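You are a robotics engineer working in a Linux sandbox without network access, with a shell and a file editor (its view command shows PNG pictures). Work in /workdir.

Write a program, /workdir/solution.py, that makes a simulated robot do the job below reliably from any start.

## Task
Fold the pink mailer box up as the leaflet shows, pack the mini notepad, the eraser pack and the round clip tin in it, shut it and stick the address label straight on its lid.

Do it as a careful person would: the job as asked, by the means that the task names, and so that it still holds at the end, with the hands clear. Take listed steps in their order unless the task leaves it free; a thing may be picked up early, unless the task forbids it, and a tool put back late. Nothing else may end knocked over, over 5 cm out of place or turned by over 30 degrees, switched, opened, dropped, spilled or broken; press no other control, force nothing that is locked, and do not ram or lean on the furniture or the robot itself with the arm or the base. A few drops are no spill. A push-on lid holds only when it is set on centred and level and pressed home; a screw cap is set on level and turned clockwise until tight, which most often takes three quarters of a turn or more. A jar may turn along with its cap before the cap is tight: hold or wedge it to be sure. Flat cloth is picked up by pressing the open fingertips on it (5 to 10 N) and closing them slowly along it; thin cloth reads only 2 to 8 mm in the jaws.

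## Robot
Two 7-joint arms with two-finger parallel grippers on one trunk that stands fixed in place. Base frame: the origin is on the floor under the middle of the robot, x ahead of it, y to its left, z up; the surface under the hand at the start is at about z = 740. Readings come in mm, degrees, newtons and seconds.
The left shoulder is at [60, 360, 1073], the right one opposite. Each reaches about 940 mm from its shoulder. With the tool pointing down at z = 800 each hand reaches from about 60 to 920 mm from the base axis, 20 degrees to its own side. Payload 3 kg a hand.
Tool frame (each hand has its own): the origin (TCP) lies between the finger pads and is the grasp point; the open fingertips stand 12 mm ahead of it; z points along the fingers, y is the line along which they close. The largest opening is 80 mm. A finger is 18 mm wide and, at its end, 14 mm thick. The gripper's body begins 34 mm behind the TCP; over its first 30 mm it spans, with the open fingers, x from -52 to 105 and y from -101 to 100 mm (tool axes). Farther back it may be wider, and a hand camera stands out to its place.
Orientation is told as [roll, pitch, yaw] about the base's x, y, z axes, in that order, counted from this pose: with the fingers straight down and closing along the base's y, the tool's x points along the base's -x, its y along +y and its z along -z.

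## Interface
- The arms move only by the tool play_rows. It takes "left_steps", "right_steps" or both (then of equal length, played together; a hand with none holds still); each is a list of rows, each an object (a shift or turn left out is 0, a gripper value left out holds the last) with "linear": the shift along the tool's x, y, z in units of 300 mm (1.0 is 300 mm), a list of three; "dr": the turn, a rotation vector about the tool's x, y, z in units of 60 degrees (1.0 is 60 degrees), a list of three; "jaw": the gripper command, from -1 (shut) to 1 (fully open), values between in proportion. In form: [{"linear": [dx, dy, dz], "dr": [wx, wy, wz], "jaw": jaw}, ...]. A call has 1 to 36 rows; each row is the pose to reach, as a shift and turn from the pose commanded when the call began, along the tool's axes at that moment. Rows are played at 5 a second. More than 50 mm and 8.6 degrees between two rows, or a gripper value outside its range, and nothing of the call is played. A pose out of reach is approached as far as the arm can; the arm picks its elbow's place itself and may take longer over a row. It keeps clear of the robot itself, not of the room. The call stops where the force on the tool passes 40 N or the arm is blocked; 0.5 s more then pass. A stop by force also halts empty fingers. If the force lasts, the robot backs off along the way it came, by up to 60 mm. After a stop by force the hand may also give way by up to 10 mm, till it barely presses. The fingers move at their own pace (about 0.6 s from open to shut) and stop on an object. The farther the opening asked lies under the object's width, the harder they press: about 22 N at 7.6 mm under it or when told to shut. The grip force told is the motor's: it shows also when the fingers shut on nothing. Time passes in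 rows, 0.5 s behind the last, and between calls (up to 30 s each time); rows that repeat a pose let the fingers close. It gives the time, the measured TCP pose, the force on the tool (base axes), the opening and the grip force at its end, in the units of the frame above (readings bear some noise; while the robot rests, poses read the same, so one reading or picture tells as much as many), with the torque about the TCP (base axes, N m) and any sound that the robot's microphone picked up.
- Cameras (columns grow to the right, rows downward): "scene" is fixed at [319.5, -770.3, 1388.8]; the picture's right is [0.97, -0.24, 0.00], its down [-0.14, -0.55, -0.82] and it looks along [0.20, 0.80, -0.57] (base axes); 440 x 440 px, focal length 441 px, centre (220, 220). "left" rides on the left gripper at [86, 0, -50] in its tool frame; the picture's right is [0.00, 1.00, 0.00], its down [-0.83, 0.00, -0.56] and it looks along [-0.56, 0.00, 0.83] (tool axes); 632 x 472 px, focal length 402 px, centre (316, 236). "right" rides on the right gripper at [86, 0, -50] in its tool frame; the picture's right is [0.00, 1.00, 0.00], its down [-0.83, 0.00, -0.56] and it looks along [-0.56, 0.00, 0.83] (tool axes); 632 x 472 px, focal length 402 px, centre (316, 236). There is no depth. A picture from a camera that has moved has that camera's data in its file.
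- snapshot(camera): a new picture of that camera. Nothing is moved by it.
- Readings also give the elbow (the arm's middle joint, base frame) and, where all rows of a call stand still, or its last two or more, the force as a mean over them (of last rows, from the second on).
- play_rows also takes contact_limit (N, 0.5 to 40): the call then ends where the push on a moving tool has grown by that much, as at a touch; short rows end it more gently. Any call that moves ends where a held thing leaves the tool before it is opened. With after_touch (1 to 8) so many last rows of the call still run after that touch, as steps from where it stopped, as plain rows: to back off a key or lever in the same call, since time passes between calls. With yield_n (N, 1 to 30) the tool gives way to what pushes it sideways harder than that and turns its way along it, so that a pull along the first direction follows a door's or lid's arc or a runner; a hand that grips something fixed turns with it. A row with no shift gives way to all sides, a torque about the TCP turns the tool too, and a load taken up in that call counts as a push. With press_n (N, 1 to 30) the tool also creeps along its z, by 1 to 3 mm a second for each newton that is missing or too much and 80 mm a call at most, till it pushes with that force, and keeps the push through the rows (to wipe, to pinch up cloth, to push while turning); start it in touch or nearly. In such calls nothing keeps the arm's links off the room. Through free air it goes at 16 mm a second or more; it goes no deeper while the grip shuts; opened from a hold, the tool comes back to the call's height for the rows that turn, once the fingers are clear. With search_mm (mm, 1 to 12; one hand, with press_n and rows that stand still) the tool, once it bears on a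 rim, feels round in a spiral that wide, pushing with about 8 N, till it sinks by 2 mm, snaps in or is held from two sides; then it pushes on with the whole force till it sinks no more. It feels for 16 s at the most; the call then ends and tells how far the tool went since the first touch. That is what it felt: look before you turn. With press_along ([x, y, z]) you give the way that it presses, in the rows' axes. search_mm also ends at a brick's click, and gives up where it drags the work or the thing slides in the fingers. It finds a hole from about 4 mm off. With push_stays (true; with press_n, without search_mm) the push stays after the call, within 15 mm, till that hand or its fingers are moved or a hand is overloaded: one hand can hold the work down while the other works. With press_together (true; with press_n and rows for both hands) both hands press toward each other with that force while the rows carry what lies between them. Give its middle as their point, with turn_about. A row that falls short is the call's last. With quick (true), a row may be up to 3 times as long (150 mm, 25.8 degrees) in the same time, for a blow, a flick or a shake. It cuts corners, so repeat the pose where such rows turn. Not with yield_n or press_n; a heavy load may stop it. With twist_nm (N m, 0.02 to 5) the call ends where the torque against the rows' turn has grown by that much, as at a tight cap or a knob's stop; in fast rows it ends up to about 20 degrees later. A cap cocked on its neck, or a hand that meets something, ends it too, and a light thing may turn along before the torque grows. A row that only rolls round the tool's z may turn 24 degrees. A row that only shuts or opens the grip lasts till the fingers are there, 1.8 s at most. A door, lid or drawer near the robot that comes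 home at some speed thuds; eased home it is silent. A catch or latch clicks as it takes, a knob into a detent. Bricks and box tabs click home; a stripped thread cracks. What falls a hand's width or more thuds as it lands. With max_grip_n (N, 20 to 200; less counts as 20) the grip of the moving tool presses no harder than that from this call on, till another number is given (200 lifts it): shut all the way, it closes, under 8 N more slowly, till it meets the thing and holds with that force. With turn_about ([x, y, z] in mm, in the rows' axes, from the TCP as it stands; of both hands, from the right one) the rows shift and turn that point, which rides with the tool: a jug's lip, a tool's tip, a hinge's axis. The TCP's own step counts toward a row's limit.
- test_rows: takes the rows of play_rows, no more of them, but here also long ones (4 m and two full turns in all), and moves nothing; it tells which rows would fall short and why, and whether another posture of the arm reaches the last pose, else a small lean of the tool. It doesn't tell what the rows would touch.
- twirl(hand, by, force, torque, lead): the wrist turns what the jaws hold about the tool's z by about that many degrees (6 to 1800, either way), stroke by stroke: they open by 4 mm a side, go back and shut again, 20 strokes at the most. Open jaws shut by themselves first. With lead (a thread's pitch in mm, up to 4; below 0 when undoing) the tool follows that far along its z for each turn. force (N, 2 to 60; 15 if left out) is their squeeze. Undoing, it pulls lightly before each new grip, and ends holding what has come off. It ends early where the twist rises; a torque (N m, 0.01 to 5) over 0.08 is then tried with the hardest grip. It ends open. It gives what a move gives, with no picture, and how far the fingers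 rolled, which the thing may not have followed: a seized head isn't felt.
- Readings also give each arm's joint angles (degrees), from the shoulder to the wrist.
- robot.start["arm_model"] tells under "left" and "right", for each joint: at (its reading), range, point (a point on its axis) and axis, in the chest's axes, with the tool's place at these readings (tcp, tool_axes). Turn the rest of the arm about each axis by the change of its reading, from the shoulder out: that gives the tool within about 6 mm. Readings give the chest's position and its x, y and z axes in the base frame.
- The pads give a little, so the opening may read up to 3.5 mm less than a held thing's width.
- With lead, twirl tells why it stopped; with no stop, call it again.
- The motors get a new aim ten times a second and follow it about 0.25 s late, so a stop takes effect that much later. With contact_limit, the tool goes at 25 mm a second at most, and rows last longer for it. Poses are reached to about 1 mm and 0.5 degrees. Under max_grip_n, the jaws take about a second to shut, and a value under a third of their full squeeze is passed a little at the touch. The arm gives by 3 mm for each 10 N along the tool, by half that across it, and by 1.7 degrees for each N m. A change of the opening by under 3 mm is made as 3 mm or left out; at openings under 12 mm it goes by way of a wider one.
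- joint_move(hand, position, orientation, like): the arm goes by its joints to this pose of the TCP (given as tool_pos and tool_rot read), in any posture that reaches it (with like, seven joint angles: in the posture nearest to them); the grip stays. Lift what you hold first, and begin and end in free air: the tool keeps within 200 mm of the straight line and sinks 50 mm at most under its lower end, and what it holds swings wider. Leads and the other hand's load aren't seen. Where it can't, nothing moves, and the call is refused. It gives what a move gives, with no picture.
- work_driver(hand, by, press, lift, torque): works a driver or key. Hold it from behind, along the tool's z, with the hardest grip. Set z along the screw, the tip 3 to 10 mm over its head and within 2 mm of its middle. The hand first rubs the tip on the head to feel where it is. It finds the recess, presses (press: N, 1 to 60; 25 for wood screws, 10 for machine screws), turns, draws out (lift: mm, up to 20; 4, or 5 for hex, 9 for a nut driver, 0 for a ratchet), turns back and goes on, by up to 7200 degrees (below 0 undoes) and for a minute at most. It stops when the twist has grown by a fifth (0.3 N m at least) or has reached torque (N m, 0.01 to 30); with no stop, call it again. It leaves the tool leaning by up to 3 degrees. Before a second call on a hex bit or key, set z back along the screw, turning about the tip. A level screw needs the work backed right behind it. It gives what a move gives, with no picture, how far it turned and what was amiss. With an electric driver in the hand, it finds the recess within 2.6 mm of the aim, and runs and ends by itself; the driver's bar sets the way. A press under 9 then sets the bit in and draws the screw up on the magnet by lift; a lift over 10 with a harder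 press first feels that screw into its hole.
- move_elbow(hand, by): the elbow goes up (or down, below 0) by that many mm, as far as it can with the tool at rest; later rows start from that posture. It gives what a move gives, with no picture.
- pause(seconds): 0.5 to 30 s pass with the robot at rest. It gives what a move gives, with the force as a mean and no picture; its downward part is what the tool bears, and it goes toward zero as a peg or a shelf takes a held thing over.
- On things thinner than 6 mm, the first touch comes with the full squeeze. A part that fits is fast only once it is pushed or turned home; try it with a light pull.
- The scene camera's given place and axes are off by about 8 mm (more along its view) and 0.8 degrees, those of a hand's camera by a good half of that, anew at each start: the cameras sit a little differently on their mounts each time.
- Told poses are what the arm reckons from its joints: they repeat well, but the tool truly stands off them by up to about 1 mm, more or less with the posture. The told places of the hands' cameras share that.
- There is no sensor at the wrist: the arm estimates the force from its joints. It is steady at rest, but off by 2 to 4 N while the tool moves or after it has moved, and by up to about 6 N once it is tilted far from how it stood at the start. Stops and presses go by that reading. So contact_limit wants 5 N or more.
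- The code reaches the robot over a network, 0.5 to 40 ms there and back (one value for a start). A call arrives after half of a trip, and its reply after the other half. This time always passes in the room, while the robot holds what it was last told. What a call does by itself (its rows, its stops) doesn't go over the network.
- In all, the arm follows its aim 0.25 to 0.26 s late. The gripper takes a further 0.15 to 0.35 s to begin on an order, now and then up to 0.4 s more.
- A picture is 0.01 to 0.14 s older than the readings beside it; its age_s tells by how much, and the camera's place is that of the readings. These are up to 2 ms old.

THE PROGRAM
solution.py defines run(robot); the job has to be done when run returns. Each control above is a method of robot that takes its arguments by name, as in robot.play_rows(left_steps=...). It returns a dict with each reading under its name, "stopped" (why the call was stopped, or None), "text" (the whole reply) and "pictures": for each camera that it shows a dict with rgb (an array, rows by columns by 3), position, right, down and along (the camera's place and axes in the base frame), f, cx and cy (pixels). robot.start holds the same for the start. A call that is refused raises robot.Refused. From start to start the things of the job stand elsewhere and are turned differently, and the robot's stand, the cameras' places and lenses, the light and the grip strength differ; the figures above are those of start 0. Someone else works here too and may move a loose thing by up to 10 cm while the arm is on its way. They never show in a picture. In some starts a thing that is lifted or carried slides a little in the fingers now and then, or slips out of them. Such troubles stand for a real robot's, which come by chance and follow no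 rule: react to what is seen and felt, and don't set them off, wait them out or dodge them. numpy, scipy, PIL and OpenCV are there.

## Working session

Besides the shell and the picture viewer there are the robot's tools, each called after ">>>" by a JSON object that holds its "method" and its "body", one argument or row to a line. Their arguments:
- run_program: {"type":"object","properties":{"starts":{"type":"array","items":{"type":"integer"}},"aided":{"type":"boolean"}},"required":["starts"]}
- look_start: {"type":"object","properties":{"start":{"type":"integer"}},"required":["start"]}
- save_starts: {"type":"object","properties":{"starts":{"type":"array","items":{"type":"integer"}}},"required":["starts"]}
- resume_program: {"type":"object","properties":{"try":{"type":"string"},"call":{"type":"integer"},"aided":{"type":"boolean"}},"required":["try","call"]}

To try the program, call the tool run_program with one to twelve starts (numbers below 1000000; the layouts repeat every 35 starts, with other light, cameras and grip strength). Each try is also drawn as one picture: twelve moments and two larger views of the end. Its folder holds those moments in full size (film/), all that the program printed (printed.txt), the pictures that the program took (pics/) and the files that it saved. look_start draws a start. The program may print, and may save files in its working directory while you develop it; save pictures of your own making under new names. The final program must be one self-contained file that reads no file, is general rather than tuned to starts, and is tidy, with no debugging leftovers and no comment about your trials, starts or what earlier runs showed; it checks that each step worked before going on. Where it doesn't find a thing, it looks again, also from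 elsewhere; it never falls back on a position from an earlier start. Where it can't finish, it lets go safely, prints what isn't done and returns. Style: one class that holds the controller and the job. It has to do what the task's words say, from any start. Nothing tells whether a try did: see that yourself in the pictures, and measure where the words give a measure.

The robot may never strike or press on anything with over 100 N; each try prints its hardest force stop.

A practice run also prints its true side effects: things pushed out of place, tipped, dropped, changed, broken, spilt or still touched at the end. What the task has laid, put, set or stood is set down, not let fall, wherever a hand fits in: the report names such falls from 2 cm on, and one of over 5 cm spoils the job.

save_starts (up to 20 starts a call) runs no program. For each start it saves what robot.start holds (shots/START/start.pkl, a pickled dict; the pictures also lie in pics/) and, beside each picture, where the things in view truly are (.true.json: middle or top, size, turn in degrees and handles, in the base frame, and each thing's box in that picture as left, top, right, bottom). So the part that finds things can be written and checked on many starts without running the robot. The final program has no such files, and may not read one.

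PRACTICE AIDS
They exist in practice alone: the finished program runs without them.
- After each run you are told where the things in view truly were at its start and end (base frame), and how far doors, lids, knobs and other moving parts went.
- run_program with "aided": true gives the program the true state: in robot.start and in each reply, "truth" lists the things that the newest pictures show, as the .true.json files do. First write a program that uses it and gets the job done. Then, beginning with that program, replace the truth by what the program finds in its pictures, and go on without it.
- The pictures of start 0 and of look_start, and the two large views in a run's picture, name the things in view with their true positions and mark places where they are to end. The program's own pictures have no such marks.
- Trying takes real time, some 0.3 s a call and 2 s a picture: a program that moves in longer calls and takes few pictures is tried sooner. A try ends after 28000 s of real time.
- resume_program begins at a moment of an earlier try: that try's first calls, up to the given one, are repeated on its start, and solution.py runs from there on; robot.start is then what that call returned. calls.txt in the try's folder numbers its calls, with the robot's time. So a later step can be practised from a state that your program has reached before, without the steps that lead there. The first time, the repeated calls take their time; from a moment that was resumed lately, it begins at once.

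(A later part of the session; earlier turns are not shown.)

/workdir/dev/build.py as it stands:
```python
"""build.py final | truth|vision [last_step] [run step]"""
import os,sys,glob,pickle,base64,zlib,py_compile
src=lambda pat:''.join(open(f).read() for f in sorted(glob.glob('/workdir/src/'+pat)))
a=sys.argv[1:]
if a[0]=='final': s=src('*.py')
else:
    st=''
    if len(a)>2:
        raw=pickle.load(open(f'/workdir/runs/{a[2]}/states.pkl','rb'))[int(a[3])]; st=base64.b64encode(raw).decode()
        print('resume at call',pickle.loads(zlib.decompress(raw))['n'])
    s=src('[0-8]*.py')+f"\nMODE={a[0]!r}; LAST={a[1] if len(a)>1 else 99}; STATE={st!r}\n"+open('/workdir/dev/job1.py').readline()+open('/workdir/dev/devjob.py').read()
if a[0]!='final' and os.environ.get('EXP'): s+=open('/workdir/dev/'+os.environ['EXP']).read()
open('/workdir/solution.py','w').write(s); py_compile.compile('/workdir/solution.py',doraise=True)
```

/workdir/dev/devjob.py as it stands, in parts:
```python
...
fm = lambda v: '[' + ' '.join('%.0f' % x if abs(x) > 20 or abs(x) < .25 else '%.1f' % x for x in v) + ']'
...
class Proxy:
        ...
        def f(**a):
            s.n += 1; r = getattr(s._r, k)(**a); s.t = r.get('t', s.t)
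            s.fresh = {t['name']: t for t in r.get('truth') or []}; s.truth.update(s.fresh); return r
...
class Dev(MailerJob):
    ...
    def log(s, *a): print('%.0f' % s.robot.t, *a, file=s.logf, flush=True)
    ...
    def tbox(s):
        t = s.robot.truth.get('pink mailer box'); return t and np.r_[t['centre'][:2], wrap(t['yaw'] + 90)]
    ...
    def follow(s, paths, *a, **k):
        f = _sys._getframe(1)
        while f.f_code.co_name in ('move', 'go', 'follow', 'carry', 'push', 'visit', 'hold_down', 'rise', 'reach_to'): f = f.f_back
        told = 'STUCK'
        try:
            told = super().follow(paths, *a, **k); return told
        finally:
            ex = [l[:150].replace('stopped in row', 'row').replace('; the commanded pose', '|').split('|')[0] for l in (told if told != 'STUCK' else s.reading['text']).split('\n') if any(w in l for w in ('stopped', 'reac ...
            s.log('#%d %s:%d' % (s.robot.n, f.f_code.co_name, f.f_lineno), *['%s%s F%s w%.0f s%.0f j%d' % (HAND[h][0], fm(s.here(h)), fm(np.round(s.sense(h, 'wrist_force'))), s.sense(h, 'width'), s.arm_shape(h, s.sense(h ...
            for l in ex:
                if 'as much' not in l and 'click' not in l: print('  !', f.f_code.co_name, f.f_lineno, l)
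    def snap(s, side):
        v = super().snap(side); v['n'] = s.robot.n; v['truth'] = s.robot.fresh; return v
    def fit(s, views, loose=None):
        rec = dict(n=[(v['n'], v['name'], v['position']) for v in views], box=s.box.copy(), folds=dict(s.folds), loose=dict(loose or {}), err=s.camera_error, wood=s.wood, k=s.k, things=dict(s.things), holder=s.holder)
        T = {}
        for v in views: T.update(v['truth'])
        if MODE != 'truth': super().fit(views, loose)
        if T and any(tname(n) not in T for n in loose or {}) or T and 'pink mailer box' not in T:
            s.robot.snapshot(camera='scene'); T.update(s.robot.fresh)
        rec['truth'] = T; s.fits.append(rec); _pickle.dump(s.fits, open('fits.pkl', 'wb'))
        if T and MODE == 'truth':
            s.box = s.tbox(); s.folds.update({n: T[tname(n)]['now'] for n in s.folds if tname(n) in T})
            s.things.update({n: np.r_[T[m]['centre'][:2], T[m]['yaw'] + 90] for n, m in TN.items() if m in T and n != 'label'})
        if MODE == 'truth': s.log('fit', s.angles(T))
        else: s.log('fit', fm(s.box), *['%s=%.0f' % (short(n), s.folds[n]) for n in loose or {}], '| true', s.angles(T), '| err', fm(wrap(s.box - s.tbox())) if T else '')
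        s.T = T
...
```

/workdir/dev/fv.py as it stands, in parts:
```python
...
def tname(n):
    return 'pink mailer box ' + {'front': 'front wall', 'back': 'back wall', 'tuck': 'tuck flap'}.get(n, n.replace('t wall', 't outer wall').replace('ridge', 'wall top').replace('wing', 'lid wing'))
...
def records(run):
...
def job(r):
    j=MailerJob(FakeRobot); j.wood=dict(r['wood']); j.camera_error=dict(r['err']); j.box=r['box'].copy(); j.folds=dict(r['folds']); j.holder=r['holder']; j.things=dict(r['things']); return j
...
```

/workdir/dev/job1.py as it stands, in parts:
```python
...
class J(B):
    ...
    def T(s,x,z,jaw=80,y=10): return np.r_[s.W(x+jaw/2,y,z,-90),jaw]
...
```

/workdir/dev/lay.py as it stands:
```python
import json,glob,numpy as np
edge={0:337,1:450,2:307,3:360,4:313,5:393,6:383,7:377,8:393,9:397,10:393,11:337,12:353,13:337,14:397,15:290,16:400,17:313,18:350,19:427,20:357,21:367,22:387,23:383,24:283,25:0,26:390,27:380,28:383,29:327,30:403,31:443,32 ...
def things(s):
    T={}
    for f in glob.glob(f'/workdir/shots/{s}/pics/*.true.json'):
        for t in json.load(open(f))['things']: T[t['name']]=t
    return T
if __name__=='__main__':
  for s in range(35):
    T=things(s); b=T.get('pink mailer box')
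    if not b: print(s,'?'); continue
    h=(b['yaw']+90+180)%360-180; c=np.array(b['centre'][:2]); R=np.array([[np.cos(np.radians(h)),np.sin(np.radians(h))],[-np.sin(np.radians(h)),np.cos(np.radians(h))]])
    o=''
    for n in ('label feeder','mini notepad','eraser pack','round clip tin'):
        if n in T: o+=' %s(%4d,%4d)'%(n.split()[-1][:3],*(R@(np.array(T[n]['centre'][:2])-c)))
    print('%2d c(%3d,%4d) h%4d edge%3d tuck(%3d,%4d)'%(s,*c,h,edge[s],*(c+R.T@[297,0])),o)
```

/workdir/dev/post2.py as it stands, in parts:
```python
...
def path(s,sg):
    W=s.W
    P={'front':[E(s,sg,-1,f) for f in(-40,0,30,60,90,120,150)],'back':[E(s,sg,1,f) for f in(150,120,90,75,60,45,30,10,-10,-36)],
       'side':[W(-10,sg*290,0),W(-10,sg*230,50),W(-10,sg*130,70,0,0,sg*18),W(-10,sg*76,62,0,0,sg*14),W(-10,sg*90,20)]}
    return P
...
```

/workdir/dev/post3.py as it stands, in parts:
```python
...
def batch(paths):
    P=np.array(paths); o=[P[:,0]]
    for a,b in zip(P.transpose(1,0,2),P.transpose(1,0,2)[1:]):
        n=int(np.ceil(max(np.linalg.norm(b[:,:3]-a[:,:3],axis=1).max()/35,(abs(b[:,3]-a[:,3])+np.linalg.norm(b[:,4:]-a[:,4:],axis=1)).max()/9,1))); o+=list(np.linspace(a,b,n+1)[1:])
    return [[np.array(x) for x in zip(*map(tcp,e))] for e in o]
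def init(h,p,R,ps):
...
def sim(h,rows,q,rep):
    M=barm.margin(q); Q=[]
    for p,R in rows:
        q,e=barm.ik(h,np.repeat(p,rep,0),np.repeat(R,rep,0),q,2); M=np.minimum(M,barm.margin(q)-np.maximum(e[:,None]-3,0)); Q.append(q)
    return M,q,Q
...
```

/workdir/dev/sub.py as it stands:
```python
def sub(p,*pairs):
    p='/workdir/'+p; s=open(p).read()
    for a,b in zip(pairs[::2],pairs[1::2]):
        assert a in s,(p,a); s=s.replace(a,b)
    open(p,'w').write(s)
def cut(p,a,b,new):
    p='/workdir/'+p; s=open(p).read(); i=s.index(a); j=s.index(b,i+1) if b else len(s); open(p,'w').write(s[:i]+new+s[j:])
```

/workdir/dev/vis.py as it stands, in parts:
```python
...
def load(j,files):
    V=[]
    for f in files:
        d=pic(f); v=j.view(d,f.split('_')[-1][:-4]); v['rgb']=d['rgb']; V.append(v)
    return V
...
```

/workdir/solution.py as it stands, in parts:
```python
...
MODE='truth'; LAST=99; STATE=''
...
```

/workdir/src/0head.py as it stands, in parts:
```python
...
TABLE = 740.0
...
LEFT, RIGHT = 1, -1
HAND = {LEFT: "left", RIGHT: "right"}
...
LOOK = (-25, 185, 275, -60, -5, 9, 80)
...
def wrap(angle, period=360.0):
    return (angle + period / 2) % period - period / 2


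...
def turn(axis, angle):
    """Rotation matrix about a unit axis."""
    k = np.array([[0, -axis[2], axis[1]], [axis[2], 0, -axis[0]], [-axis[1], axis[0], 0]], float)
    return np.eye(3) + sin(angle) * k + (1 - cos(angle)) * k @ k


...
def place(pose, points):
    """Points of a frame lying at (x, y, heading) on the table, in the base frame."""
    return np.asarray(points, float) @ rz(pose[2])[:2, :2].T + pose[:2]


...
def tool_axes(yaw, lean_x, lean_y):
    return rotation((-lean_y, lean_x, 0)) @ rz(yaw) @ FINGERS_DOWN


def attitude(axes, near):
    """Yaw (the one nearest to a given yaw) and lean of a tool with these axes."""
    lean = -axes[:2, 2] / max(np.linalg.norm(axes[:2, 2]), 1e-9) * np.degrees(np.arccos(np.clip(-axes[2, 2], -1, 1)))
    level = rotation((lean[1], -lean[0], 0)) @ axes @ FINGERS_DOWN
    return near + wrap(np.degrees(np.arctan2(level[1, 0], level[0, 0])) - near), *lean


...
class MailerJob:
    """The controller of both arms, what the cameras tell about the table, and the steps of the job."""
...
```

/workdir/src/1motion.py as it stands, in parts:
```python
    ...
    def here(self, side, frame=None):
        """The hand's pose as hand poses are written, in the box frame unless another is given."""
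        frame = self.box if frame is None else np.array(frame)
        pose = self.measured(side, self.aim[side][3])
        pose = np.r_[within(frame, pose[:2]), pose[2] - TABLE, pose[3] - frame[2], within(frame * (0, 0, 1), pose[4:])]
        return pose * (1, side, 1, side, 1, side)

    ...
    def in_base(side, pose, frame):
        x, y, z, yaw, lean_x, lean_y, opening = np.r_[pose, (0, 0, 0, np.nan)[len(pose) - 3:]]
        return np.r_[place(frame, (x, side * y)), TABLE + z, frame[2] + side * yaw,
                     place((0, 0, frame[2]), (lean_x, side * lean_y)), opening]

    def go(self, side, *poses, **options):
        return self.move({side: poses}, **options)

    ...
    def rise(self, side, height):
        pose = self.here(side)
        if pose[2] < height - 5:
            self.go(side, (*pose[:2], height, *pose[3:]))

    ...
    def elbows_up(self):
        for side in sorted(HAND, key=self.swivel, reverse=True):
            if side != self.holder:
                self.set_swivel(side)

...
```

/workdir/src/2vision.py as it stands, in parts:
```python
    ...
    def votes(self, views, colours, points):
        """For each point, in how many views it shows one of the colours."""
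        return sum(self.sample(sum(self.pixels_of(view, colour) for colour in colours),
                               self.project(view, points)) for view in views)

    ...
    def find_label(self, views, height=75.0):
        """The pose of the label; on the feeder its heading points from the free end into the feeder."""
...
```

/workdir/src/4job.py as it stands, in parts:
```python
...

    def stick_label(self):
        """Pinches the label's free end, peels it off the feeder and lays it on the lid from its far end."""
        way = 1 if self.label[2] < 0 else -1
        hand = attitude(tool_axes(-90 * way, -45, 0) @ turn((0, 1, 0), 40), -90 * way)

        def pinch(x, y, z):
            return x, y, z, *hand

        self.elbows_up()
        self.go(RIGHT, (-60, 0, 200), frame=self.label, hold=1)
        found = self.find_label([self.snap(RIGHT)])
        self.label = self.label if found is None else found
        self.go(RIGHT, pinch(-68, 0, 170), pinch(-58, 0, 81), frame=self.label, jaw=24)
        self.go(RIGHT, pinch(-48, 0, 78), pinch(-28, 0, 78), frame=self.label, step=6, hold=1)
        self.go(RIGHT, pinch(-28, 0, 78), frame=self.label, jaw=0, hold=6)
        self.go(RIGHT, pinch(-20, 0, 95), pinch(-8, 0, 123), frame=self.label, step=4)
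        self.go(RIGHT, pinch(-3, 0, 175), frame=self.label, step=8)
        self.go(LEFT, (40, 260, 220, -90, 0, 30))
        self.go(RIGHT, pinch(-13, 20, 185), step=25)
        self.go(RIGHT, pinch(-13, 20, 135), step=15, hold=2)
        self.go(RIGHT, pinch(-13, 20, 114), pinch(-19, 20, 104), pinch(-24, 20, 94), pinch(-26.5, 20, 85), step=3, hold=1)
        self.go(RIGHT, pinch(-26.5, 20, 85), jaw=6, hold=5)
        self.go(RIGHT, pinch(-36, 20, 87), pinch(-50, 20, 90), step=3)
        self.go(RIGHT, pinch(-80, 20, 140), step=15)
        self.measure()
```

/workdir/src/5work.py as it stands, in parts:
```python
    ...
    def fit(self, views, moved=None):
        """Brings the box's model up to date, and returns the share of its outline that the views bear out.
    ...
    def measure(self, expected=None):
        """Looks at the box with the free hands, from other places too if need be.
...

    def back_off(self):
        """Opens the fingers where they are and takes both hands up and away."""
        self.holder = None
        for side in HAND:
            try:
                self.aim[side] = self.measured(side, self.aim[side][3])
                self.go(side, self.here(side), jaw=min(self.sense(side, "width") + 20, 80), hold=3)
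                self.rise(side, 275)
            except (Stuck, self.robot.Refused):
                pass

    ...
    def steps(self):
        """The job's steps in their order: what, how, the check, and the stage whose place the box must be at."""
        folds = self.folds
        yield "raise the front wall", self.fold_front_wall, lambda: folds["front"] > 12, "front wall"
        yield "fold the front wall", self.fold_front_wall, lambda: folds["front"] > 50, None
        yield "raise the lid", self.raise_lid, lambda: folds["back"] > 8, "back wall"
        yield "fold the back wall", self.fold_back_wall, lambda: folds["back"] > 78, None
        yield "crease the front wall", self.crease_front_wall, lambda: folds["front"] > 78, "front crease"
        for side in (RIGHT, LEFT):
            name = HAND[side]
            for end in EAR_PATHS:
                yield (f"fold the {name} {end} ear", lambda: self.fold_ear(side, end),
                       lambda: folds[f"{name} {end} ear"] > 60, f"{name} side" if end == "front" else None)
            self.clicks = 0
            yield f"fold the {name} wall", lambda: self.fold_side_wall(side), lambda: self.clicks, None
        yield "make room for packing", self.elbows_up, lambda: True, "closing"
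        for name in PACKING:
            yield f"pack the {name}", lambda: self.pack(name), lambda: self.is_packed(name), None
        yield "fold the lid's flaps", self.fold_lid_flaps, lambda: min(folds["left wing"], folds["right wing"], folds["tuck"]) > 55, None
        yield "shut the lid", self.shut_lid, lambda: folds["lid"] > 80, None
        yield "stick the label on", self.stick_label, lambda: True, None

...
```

```bash
cd /workdir && cat > /tmp/t.py <<'EOF'
import sys; sys.path.insert(0,'/workdir/dev')
from vis import *
from scipy.spatial import cKDTree
import itertools
def bx(u0,u1,v0,v1,s0,s1,d=9):
    g=np.stack(np.meshgrid(*[np.linspace(a,b,max(2,int((b-a)/d))) for a,b in((u0,u1),(v0,v1),(-s1,-s0))]),-1).reshape(-1,3)
    return g[((g==g.min(0))|(g==g.max(0))).any(1)]
F=bx(-9,9,-16,16,0,46); H=np.r_[F,bx(-31,31,-102,102,46,112),bx(30,110,-25,25,45,90),bx(-45,45,-45,45,112,300,14)]
def cloud(side,p):
    q=MailerJob.in_base(side,p,(0,0,0)); return H@tool_axes(*q[3:6]).T+q[:3]-(0,0,740)
Ls=[]
for yaw,lx,ly in itertools.product(range(-135,91,15),(0,15,30,45),(-15,0,15,30,45)):
    if np.hypot(lx,ly)>55: continue
    L=cloud(LEFT,(0,0,0,yaw,lx,ly)); L[:,2]+=72-L[:len(F),2].min()
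    for y in(-35,-5):
        M=L+(30,y,0); B=M[len(F):]
        if B[:,2].min()>20 and not ((abs(B[:,0])<66)&(abs(B[:,1])<102)&(B[:,2]<80)).any(): Ls.append((M,yaw,lx,ly,y))
for y0,sw in((-90,40),(90,40),(-90,0),(90,0),(-90,-30),(90,-30),(90,55)):
    hand = attitude(tool_axes(y0, -45, 0) @ turn((0, 1, 0), sw), y0)
    R=cloud(RIGHT,(-26.5,20,85,*hand)); T=cKDTree(R); print(y0,sw,np.round(hand),R.min(0),R.max(0))
    print('   ',sorted([(round(T.query(M[len(F):])[0].min()),*a) for M,*a in Ls])[::-1][:7])
EOF
python /tmp/t.py; cat dev/post3.py dev/post4.py | cut -c1-220; python dev/lay.py | cut -c1-200 | head -3
```

```text
-90 40 [-73. -37. -44.] [-241.3  -75.3   23.7] [ 34.8 207.3 299.8]
    [(17, 0, 45, -15, -35), (12, -75, 45, 0, -35), (11, 90, 45, -15, -35), (11, -90, 45, -15, -35), (9, 90, 30, -15, -35), (9, -90, 30, -15, -35), (8, 15, 45, 0, -35)]
90 40 [ 73. -37.  44.] [-241.3 -247.3   23.7] [ 34.8  35.3 299.8]
    [(64, -135, 45, 15, -5), (53, -135, 30, 15, -5), (51, -135, 45, 0, -5), (50, -120, 45, 15, -5), (45, -135, 45, 15, -35), (39, -120, 30, 15, -5), (35, -120, 45, 0, -5)]
-90 0 [-90. -45.  -0.] [-270.5 -130.    45.4] [ 13.1  25.  329. ]
    [(34, -135, 45, 15, -5), (26, -135, 30, 15, -5), (19, -135, 45, 0, -5), (15, -120, 45, 15, -5), (14, 75, 45, 30, -5), (14, -135, 45, 15, -35), (12, 60, 45, 15, -5)]
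90 0 [ 90. -45.  -0.] [-270.5  -65.    45.4] [ 13.1  90.  329. ]
    [(34, -135, 45, 15, -5), (19, -135, 45, 0, -5), (19, -135, 30, 15, -5), (15, -120, 45, 15, -5), (14, 75, 45, 30, -5), (14, -135, 45, 15, -35), (12, 60, 45, 15, -5)]
-90 -30 [-103.  -40.   33.] [-257.9 -209.    30.1] [ 28.4 -12.2 316.4]
    [(58, -135, 45, 15, -5), (47, -135, 30, 15, -5), (45, -135, 45, 0, -5), (43, -120, 45, 15, -5), (39, -135, 45, 15, -35), (38, -120, 30, 15, -5), (30, -135, 30, 0, -5)]
90 -30 [103. -40. -33.] [-257.9  -27.8   30.1] [ 28.4 169.  316.4]
    [(12, 15, 45, 0, -35), (10, 30, 45, 15, -35), (9, 30, 45, 0, -5), (9, -75, 45, -15, -35), (8, 0, 45, -15, -35), (8, -60, 45, 15, -35), (7, 60, 45, 0, -35)]
90 55 [ 66. -29.  59.] [-206.1 -291.6   13.6] [ 44.9   6.2 264.6]
    [(60, -120, 45, 15, -5), (55, -120, 30, 15, -5), (55, -135, 45, 15, -5), (48, -135, 45, 0, -5), (47, -135, 30, 15, -5), (45, -105, 45, 15, -5), (45, -120, 45, 0, -5)]
from paths import *
import barm
def record(b):
    j=Rec(); j.box=np.array(b,float); j.measure0=j.measure; j.is_packed=lambda n:1; out=[]
    for what,act,done,stage in j.steps():
        start={s:j.aim[s].copy() for s in HAND}; j.rec={s:[start[s]] for s in HAND}
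        if not out:
            for s in HAND: j.aim[s]=j.in_base(s,LOOK,j.outlook())[:6]; j.rec[s]=[j.aim[s]]
        j.things={n:np.array([420.+120*k,330,20*k]) for k,n in enumerate(THINGS)}
        act(); out.append((what,j.rec))
    return out
def batch(paths):
    P=np.array(paths); o=[P[:,0]]
    for a,b in zip(P.transpose(1,0,2),P.transpose(1,0,2)[1:]):
        n=int(np.ceil(max(np.linalg.norm(b[:,:3]-a[:,:3],axis=1).max()/35,(abs(b[:,3]-a[:,3])+np.linalg.norm(b[:,4:]-a[:,4:],axis=1)).max()/9,1))); o+=list(np.linspace(a,b,n+1)[1:])
    return [[np.array(x) for x in zip(*map(tcp,e))] for e in o]
def init(h,p,R,ps):
    s=1 if h=='left' else -1
    q=np.tile([0,20,0,110,0,50,0.],(len(p),1)); p0,R0=np.tile([680,360.*s,1000],(len(p),1)),R
    q,_=barm.iks(h,p0,R,ps*0,q,20)
    for f in np.linspace(0,1,5)[1:]: q,e=barm.iks(h,p0,R,ps*f,q,it=6)
    n=q.copy()
    for f in np.linspace(0,1,7)[1:]: q,e=barm.iks(h,p0+(p-p0)*f,R,ps+1e-3,q,it=6)
    for k in range(25):
        n[:,2]=0; p1,Ra,P,A=barm.fk(h,n); J=barm.jac(p1,P,A); J[:,:,2]=0; JT=J.transpose(0,2,1)
        d=(JT@np.linalg.solve(J@JT+1e-4*np.eye(6),barm.err(p,R,p1,Ra)[...,None]))[...,0]
        n=n+np.degrees(d*np.minimum(1,.3/np.maximum(abs(d).max(1,keepdims=True),1e-9)))
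    return np.where((ps==0)[:,None],n,q)
def sim(h,rows,q,rep):
    M=barm.margin(q); Q=[]
    for p,R in rows:
        q,e=barm.ik(h,np.repeat(p,rep,0),np.repeat(R,rep,0),q,2); M=np.minimum(M,barm.margin(q)-np.maximum(e[:,None]-3,0)); Q.append(q)
    return M,q,Q
if __name__=='__main__':
  boxes=eval(sys.argv[1]); psis=np.array(eval(sys.argv[2]),float); groups=eval(sys.argv[3])
  recs=[record(b) for b in boxes]
  for g in groups:
    for s,h in HAND.items():
        paths=[sum((r[k-1][1][s] for k in g),[]) for r in recs]
        if len({len(p) for p in paths})>1: print('ragged',g); continue
        rows=batch(paths); n=len(psis)
        q=init(h,np.repeat(rows[0][0],n,0),np.repeat(rows[0][1],n,0),np.tile(psis,len(boxes)))
        M,q,_=sim(h,rows,q,n); M=M.reshape(len(boxes),n,7); end=barm.swivel(h,barm.fk(h,q)[2]).reshape(-1,n)
        print('%-14s %-22s %s'%(g,recs[0][g[0]-1][0][:22],h[0]),' '.join('%4.0f/%d%s(%d)>%-3.0f'%(max(M[:,k].min(),-99),M[:,k].min(0).argmin()+1,chr(97+M[:,k].min(1).argmin()),(M[:,k].min(1)<4).sum(),np.median(end[:,k]))
from post3 import *
import post3
X=np.arange(400,641,40); Y=(-120,-60,0,60,120); T=(-15,0,15); exec(sys.argv[2] if len(sys.argv)>2 else "")
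boxes=[(x,y,t) for t in T for y in Y for x in X]
recs=[record(b) for b in boxes]
def marg(g,s,psi):
    paths=[sum((r[k-1][1][s] for k in g),[]) for r in recs]; M=np.zeros((len(boxes),7))
    for L in {len(p) for p in paths}:
        I=[i for i,p in enumerate(paths) if len(p)==L]; rows=batch([paths[i] for i in I]); q=init(HAND[s],*rows[0],np.full(len(I),float(psi)))
        M[I]=sim(HAND[s],rows,q,1)[0]
    return M
for items in eval(sys.argv[1]):
    M=np.array([marg(*it) for it in items]); print(items)
    for iy,y in enumerate(Y):
        o=''
        for it in range(3):
            for ix in range(len(X)):
                m=M[:,(it*len(Y)+iy)*len(X)+ix]; k,j=np.unravel_index(m.argmin(),m.shape)
                o+=' .  ' if m.min()>8 else '%s%d%s '%(chr(97+k),j+1,'~' if m.min()>1 else '-' if m.min()>-12 else 'X')
            o+='|'
        print('%4d'%y,o)
 0 c(461,  -8) h -10 edge337 tuck(753, -59)  fee( 263,-315) not( -60, 332) pac( 125, 219) tin( -95, 230)
 1 c(607, -60) h -27 edge450 tuck(871,-194)  fee( 237,-248) not( -19, 300) pac( 100, 346) tin(-134, 274)
 2 c(468,  29) h   7 edge307 tuck(762,  65)  not( 206, 243) pac(  97, 194) tin( 123, 304)
```

```bash
cd /workdir && cat > dev/lab.py <<'EOF'
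from post3 import *
from lay import things
print(np.round(barm.LO),np.round(barm.HI))
L=[]
for s in range(35):
    T=things(s); l=T['address label']; f=[v for k,v in T.items() if 'feeder' in k]
    h=wrap(l['yaw']+90,180); L.append((*l['centre'][:2],h))
L=np.array(L); print(L.min(0),L.max(0),np.sort(L[:,2]).astype(int))
def run(side,paths):
    rows=batch(paths); q=init(HAND[side],*rows[0],np.zeros(len(paths))); return sim(HAND[side],rows,q,1)[0]
ib=lambda s,p,f:MailerJob.in_base(s,p,np.array(f,float))[:6]
def show(M): return ''.join('.' if m.min()>8 else str(m.argmin()+1) if m.min()<1 else '~' for m in M)
o=np.argsort(L[:,2]); boxes=[(x,y,t) for x in(460,540,620) for y in(-60,0,60) for t in(-12,0,12)]
for y0,sw in((-90,40),(90,40),(90,55),(90,20),(-90,0),(90,0),(-90,-20),(-90,-35),(-90,-50)):
    hand = attitude(tool_axes(y0, -45, 0) @ turn((0, 1, 0), sw), y0)
    A=run(RIGHT,[[ib(RIGHT,p,l) for p in((-60,0,200,0,0,0),(-68,0,170,*hand),(-58,0,81,*hand),(-28,0,78,*hand),(-3,0,175,*hand))]+[ib(RIGHT,p,(540,0,0)) for p in((-13,20,185,*hand),(-26,20,85,*hand))] for l in L[o]])
    B=run(RIGHT,[[ib(RIGHT,(0,0,200,0,0,0),(560,-350,0)),ib(RIGHT,(0,0,175,*hand),(560,-350,0))]+[ib(RIGHT,p,b) for p in((-13,20,185,*hand),(-26,20,85,*hand),(-80,20,140,*hand))] for b in boxes])
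    print(y0,sw,show(A),show(B))
for hand in((-135,30,15),(-135,45,15),(-120,30,15),(-120,35,20)):
    print(hand,show(run(LEFT,[[ib(LEFT,p,b) for p in(LOOK[:6],(80,150,200,*hand),(30,-5,120,*hand),(30,-5,78,*hand))] for b in boxes])))
EOF
python dev/lab.py
```

```text
[-164.  -99. -164.    6. -164.  -33. -209.] [164.  99. 164. 174. 164. 179. 119.]Traceback (most recent call last):
  File "/workdir/dev/lab.py", line 6, in <module>
    T=things(s); l=T['address label']; f=[v for k,v in T.items() if 'feeder' in k]
                   ~^^^^^^^^^^^^^^^^^
KeyError: 'address label'
```

```bash
cd /workdir && python - <<'EOF'
import sys; sys.path.insert(0,'dev')
from lay import things
for s in (0,2,32):
    print([(k,v['centre'],v['yaw']) for k,v in things(s).items() if 'feed' in k or 'label' in k])
EOF
sed -i "s/T=things(s); l=T\['address label'\]; f=.*/T=things(s); l=T.get('address label')\n    if not l: continue/" dev/lab.py; python dev/lab.py
```

```text
[('address label', [624.0, -355.0, 815.0], -104.0), ('label feeder', [666.0, -365.0, 777.0], -104.0)]
[('address label', [381.0, -371.0, 815.0], -106.0)]
[('address label', [534.0, -371.0, 815.0], -57.0)]
[-164.  -99. -164.    6. -164.  -33. -209.] [164.  99. 164. 174. 164. 179. 119.]
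[ 381. -511.  -38.] [ 868. -225.   40.] [-38 -37 -32 -29 -27 -23 -23 -21 -20 -19 -16 -14 -14 -13  -9  -3  -3   2   3   4  14  16  16  18  19  19  21  25  26  26  29  33  35  40]
-90 40 ....~...4~4.....~~4..6....66.6.666 ...........................
90 40 6~666~~~664~~6~~6~~~~~~~~~~~~~~~~~ 55.55.55~5..55.55.5..5..5~.
90 55 ~.4.4...444..4..4............~...~ 5..5..5~....5..5........~..
90 20 7767666566265666665555555555555555 55555555555555555555.55~555
-90 0 ..6.6..~6626.6.6666671.77715717571 555555555555555555555555555
90 0 7777777766467676666556655565555555 777777777777777777777777777
-90 -20 .~6~666766467666666776677767767776 777777777777777777777777777
-90 -35 5666677766467676666776677777777777 777777777777777777777777777
-90 -50 7766477766477676667776677777777777 77777777777777777777~77~77~
(-135, 30, 15) ..................4..4..4..
(-135, 45, 15) .........~........22.24.4~.
(-120, 30, 15) ..................~.....4..
(-120, 35, 20) ..................4..~..4..
```

```bash
cd /workdir && cat > /tmp/p.py <<'EOF'
import sys; sys.path.insert(0,'/workdir/dev')
from sub import *
cut('src/4job.py','    def stick_label',None,'''    def stick_label(self):
        """Pinches the label's free end, peels it off the feeder and lays it on the lid from its far end."""
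        yaw, swing = (-90, 40) if self.label[2] < 8 else (90, 45)

        def pinch(x, y, z, tilt=45):
            return x, y, z, *attitude(tool_axes(yaw, -tilt, 0) @ turn((0, 1, 0), swing), yaw)

        self.elbows_up()
        self.go(LEFT, (40, 260, 220, -90, 0, 30))
        self.go(RIGHT, (-60, 0, 200), frame=self.label, jaw=80, hold=1)
        found = self.find_label([self.snap(RIGHT)])
        self.label = self.label if found is None else found
        self.go(RIGHT, pinch(-68, 0, 170), pinch(-58, 0, 81), frame=self.label, jaw=24)
        self.go(RIGHT, pinch(-48, 0, 78), pinch(-28, 0, 78), frame=self.label, step=6, hold=1)
        self.go(RIGHT, pinch(-28, 0, 82), frame=self.label, jaw=0, step=2, hold=5)
        self.go(RIGHT, pinch(-20, 0, 95), pinch(-8, 0, 123), frame=self.label, step=4)
        self.go(RIGHT, pinch(-3, 0, 175), frame=self.label, step=8)
        self.go(RIGHT, pinch(-13, 20, 185), step=25)
        self.go(RIGHT, pinch(-13, 20, 135), step=15, hold=2)
        self.go(RIGHT, pinch(-13, 20, 114), pinch(-19, 20, 104), pinch(-24, 20, 94), pinch(-26.5, 20, 86), step=3)
        self.go(RIGHT, pinch(-26, 20, 84, 30), pinch(-25, 20, 81.5, 15), pinch(-23.5, 20, 79, 2), swing=3)

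        # The far finger holds the label down while the near one, opening, peels itself off the glue.
        rub = {"press_n": 8, "push": (0, 0, -1)}
        self.go(RIGHT, self.here(RIGHT), hold=6, **rub)
        pose = self.here(RIGHT)
        self.go(RIGHT, *[(*pose, opening) for opening in range(4, 57, 4)], hold=2, **rub)
        self.go(RIGHT, self.here(RIGHT) - (42, 0, 0, 0, 0, 0), step=5, **rub)
        self.rise(RIGHT, 150)
        self.smooth_label()
        self.measure()

    def smooth_label(self):
        """Rubs the label down, along its middle and along both sides."""
        self.go(RIGHT, (0, 20, 150), (0, 20, 85), jaw=0)
        self.go(RIGHT, (0, 20, 72), step=3)
        self.go(RIGHT, (0, 20, 72), hold=5, press_n=10, push=(0, 0, -1))
        z = self.here(RIGHT)[2]
        self.go(RIGHT, *[(x, 20 + y, z) for x, y in ((-34, 0), (34, 0), (34, 19), (-34, 19), (-34, -19), (34, -19))],
                step=10, press_n=10, push=(0, 0, -1))
        self.rise(RIGHT, 150)
''')
sub('src/5work.py','''    def back_off(self):''','''    def is_labelled(self):
        lid = place(self.box, np.mgrid[-54:55:2, -82:83:2].reshape(2, -1).T)
        paper = self.votes(self.views, ["grey"], np.insert(lid, 2, TABLE + 71, 1)) > 0.5
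        return 4 * paper.sum() > 0.6 * 64 * 80

    def back_off(self):''','self.stick_label, lambda: True','self.stick_label, self.is_labelled')
sub('dev/devjob.py',"""            for l in ex:
""","""            if f.f_code.co_name == 'stick_label' and 'press_n' in k: s.robot.snapshot(camera='left')
            for l in ex:
""","""        if MODE != 'truth': super().fit(views, loose)
        if T and any(tname(n) not in T for n in loose or {}) or T and 'pink mailer box' not in T:
""","""        q = 1
        if MODE != 'truth': q = super().fit(views, loose)
        if T and any(tname(n) not in T for n in loose or {}) or T and 'pink mailer box' not in T:
""","s.log('fit', fm(s.box),","s.log('fit %.2f' % q, fm(s.box),","""        s.T = T
""","""        s.T = T; return q
""","'| err', fm(wrap(s.box - s.tbox())) if T else ''","'| err', fm(wrap(s.box - s.tbox())) if s.tbox() is not None else ''")
EOF
python /tmp/p.py && cat > /tmp/t.py <<'EOF'
import sys; sys.path.insert(0,'/workdir/dev')
from fv import *
for run in('078_start0','078_start32'):
  for r in records(run):
    if r['k'] in (17,18):
        j=job(r); V=load(j,r['files'])
        lid = place(j.box, np.mgrid[-54:55:2, -82:83:2].reshape(2, -1).T)
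        print(r['k'],4*(j.votes(V,['grey'],np.insert(lid,2,TABLE+71,1))>0.5).sum()/64/80)
EOF
python /tmp/t.py; python dev/build.py vision
```

```text
17 0.0
18 0.85
17 0.0
18 1.0203125
```

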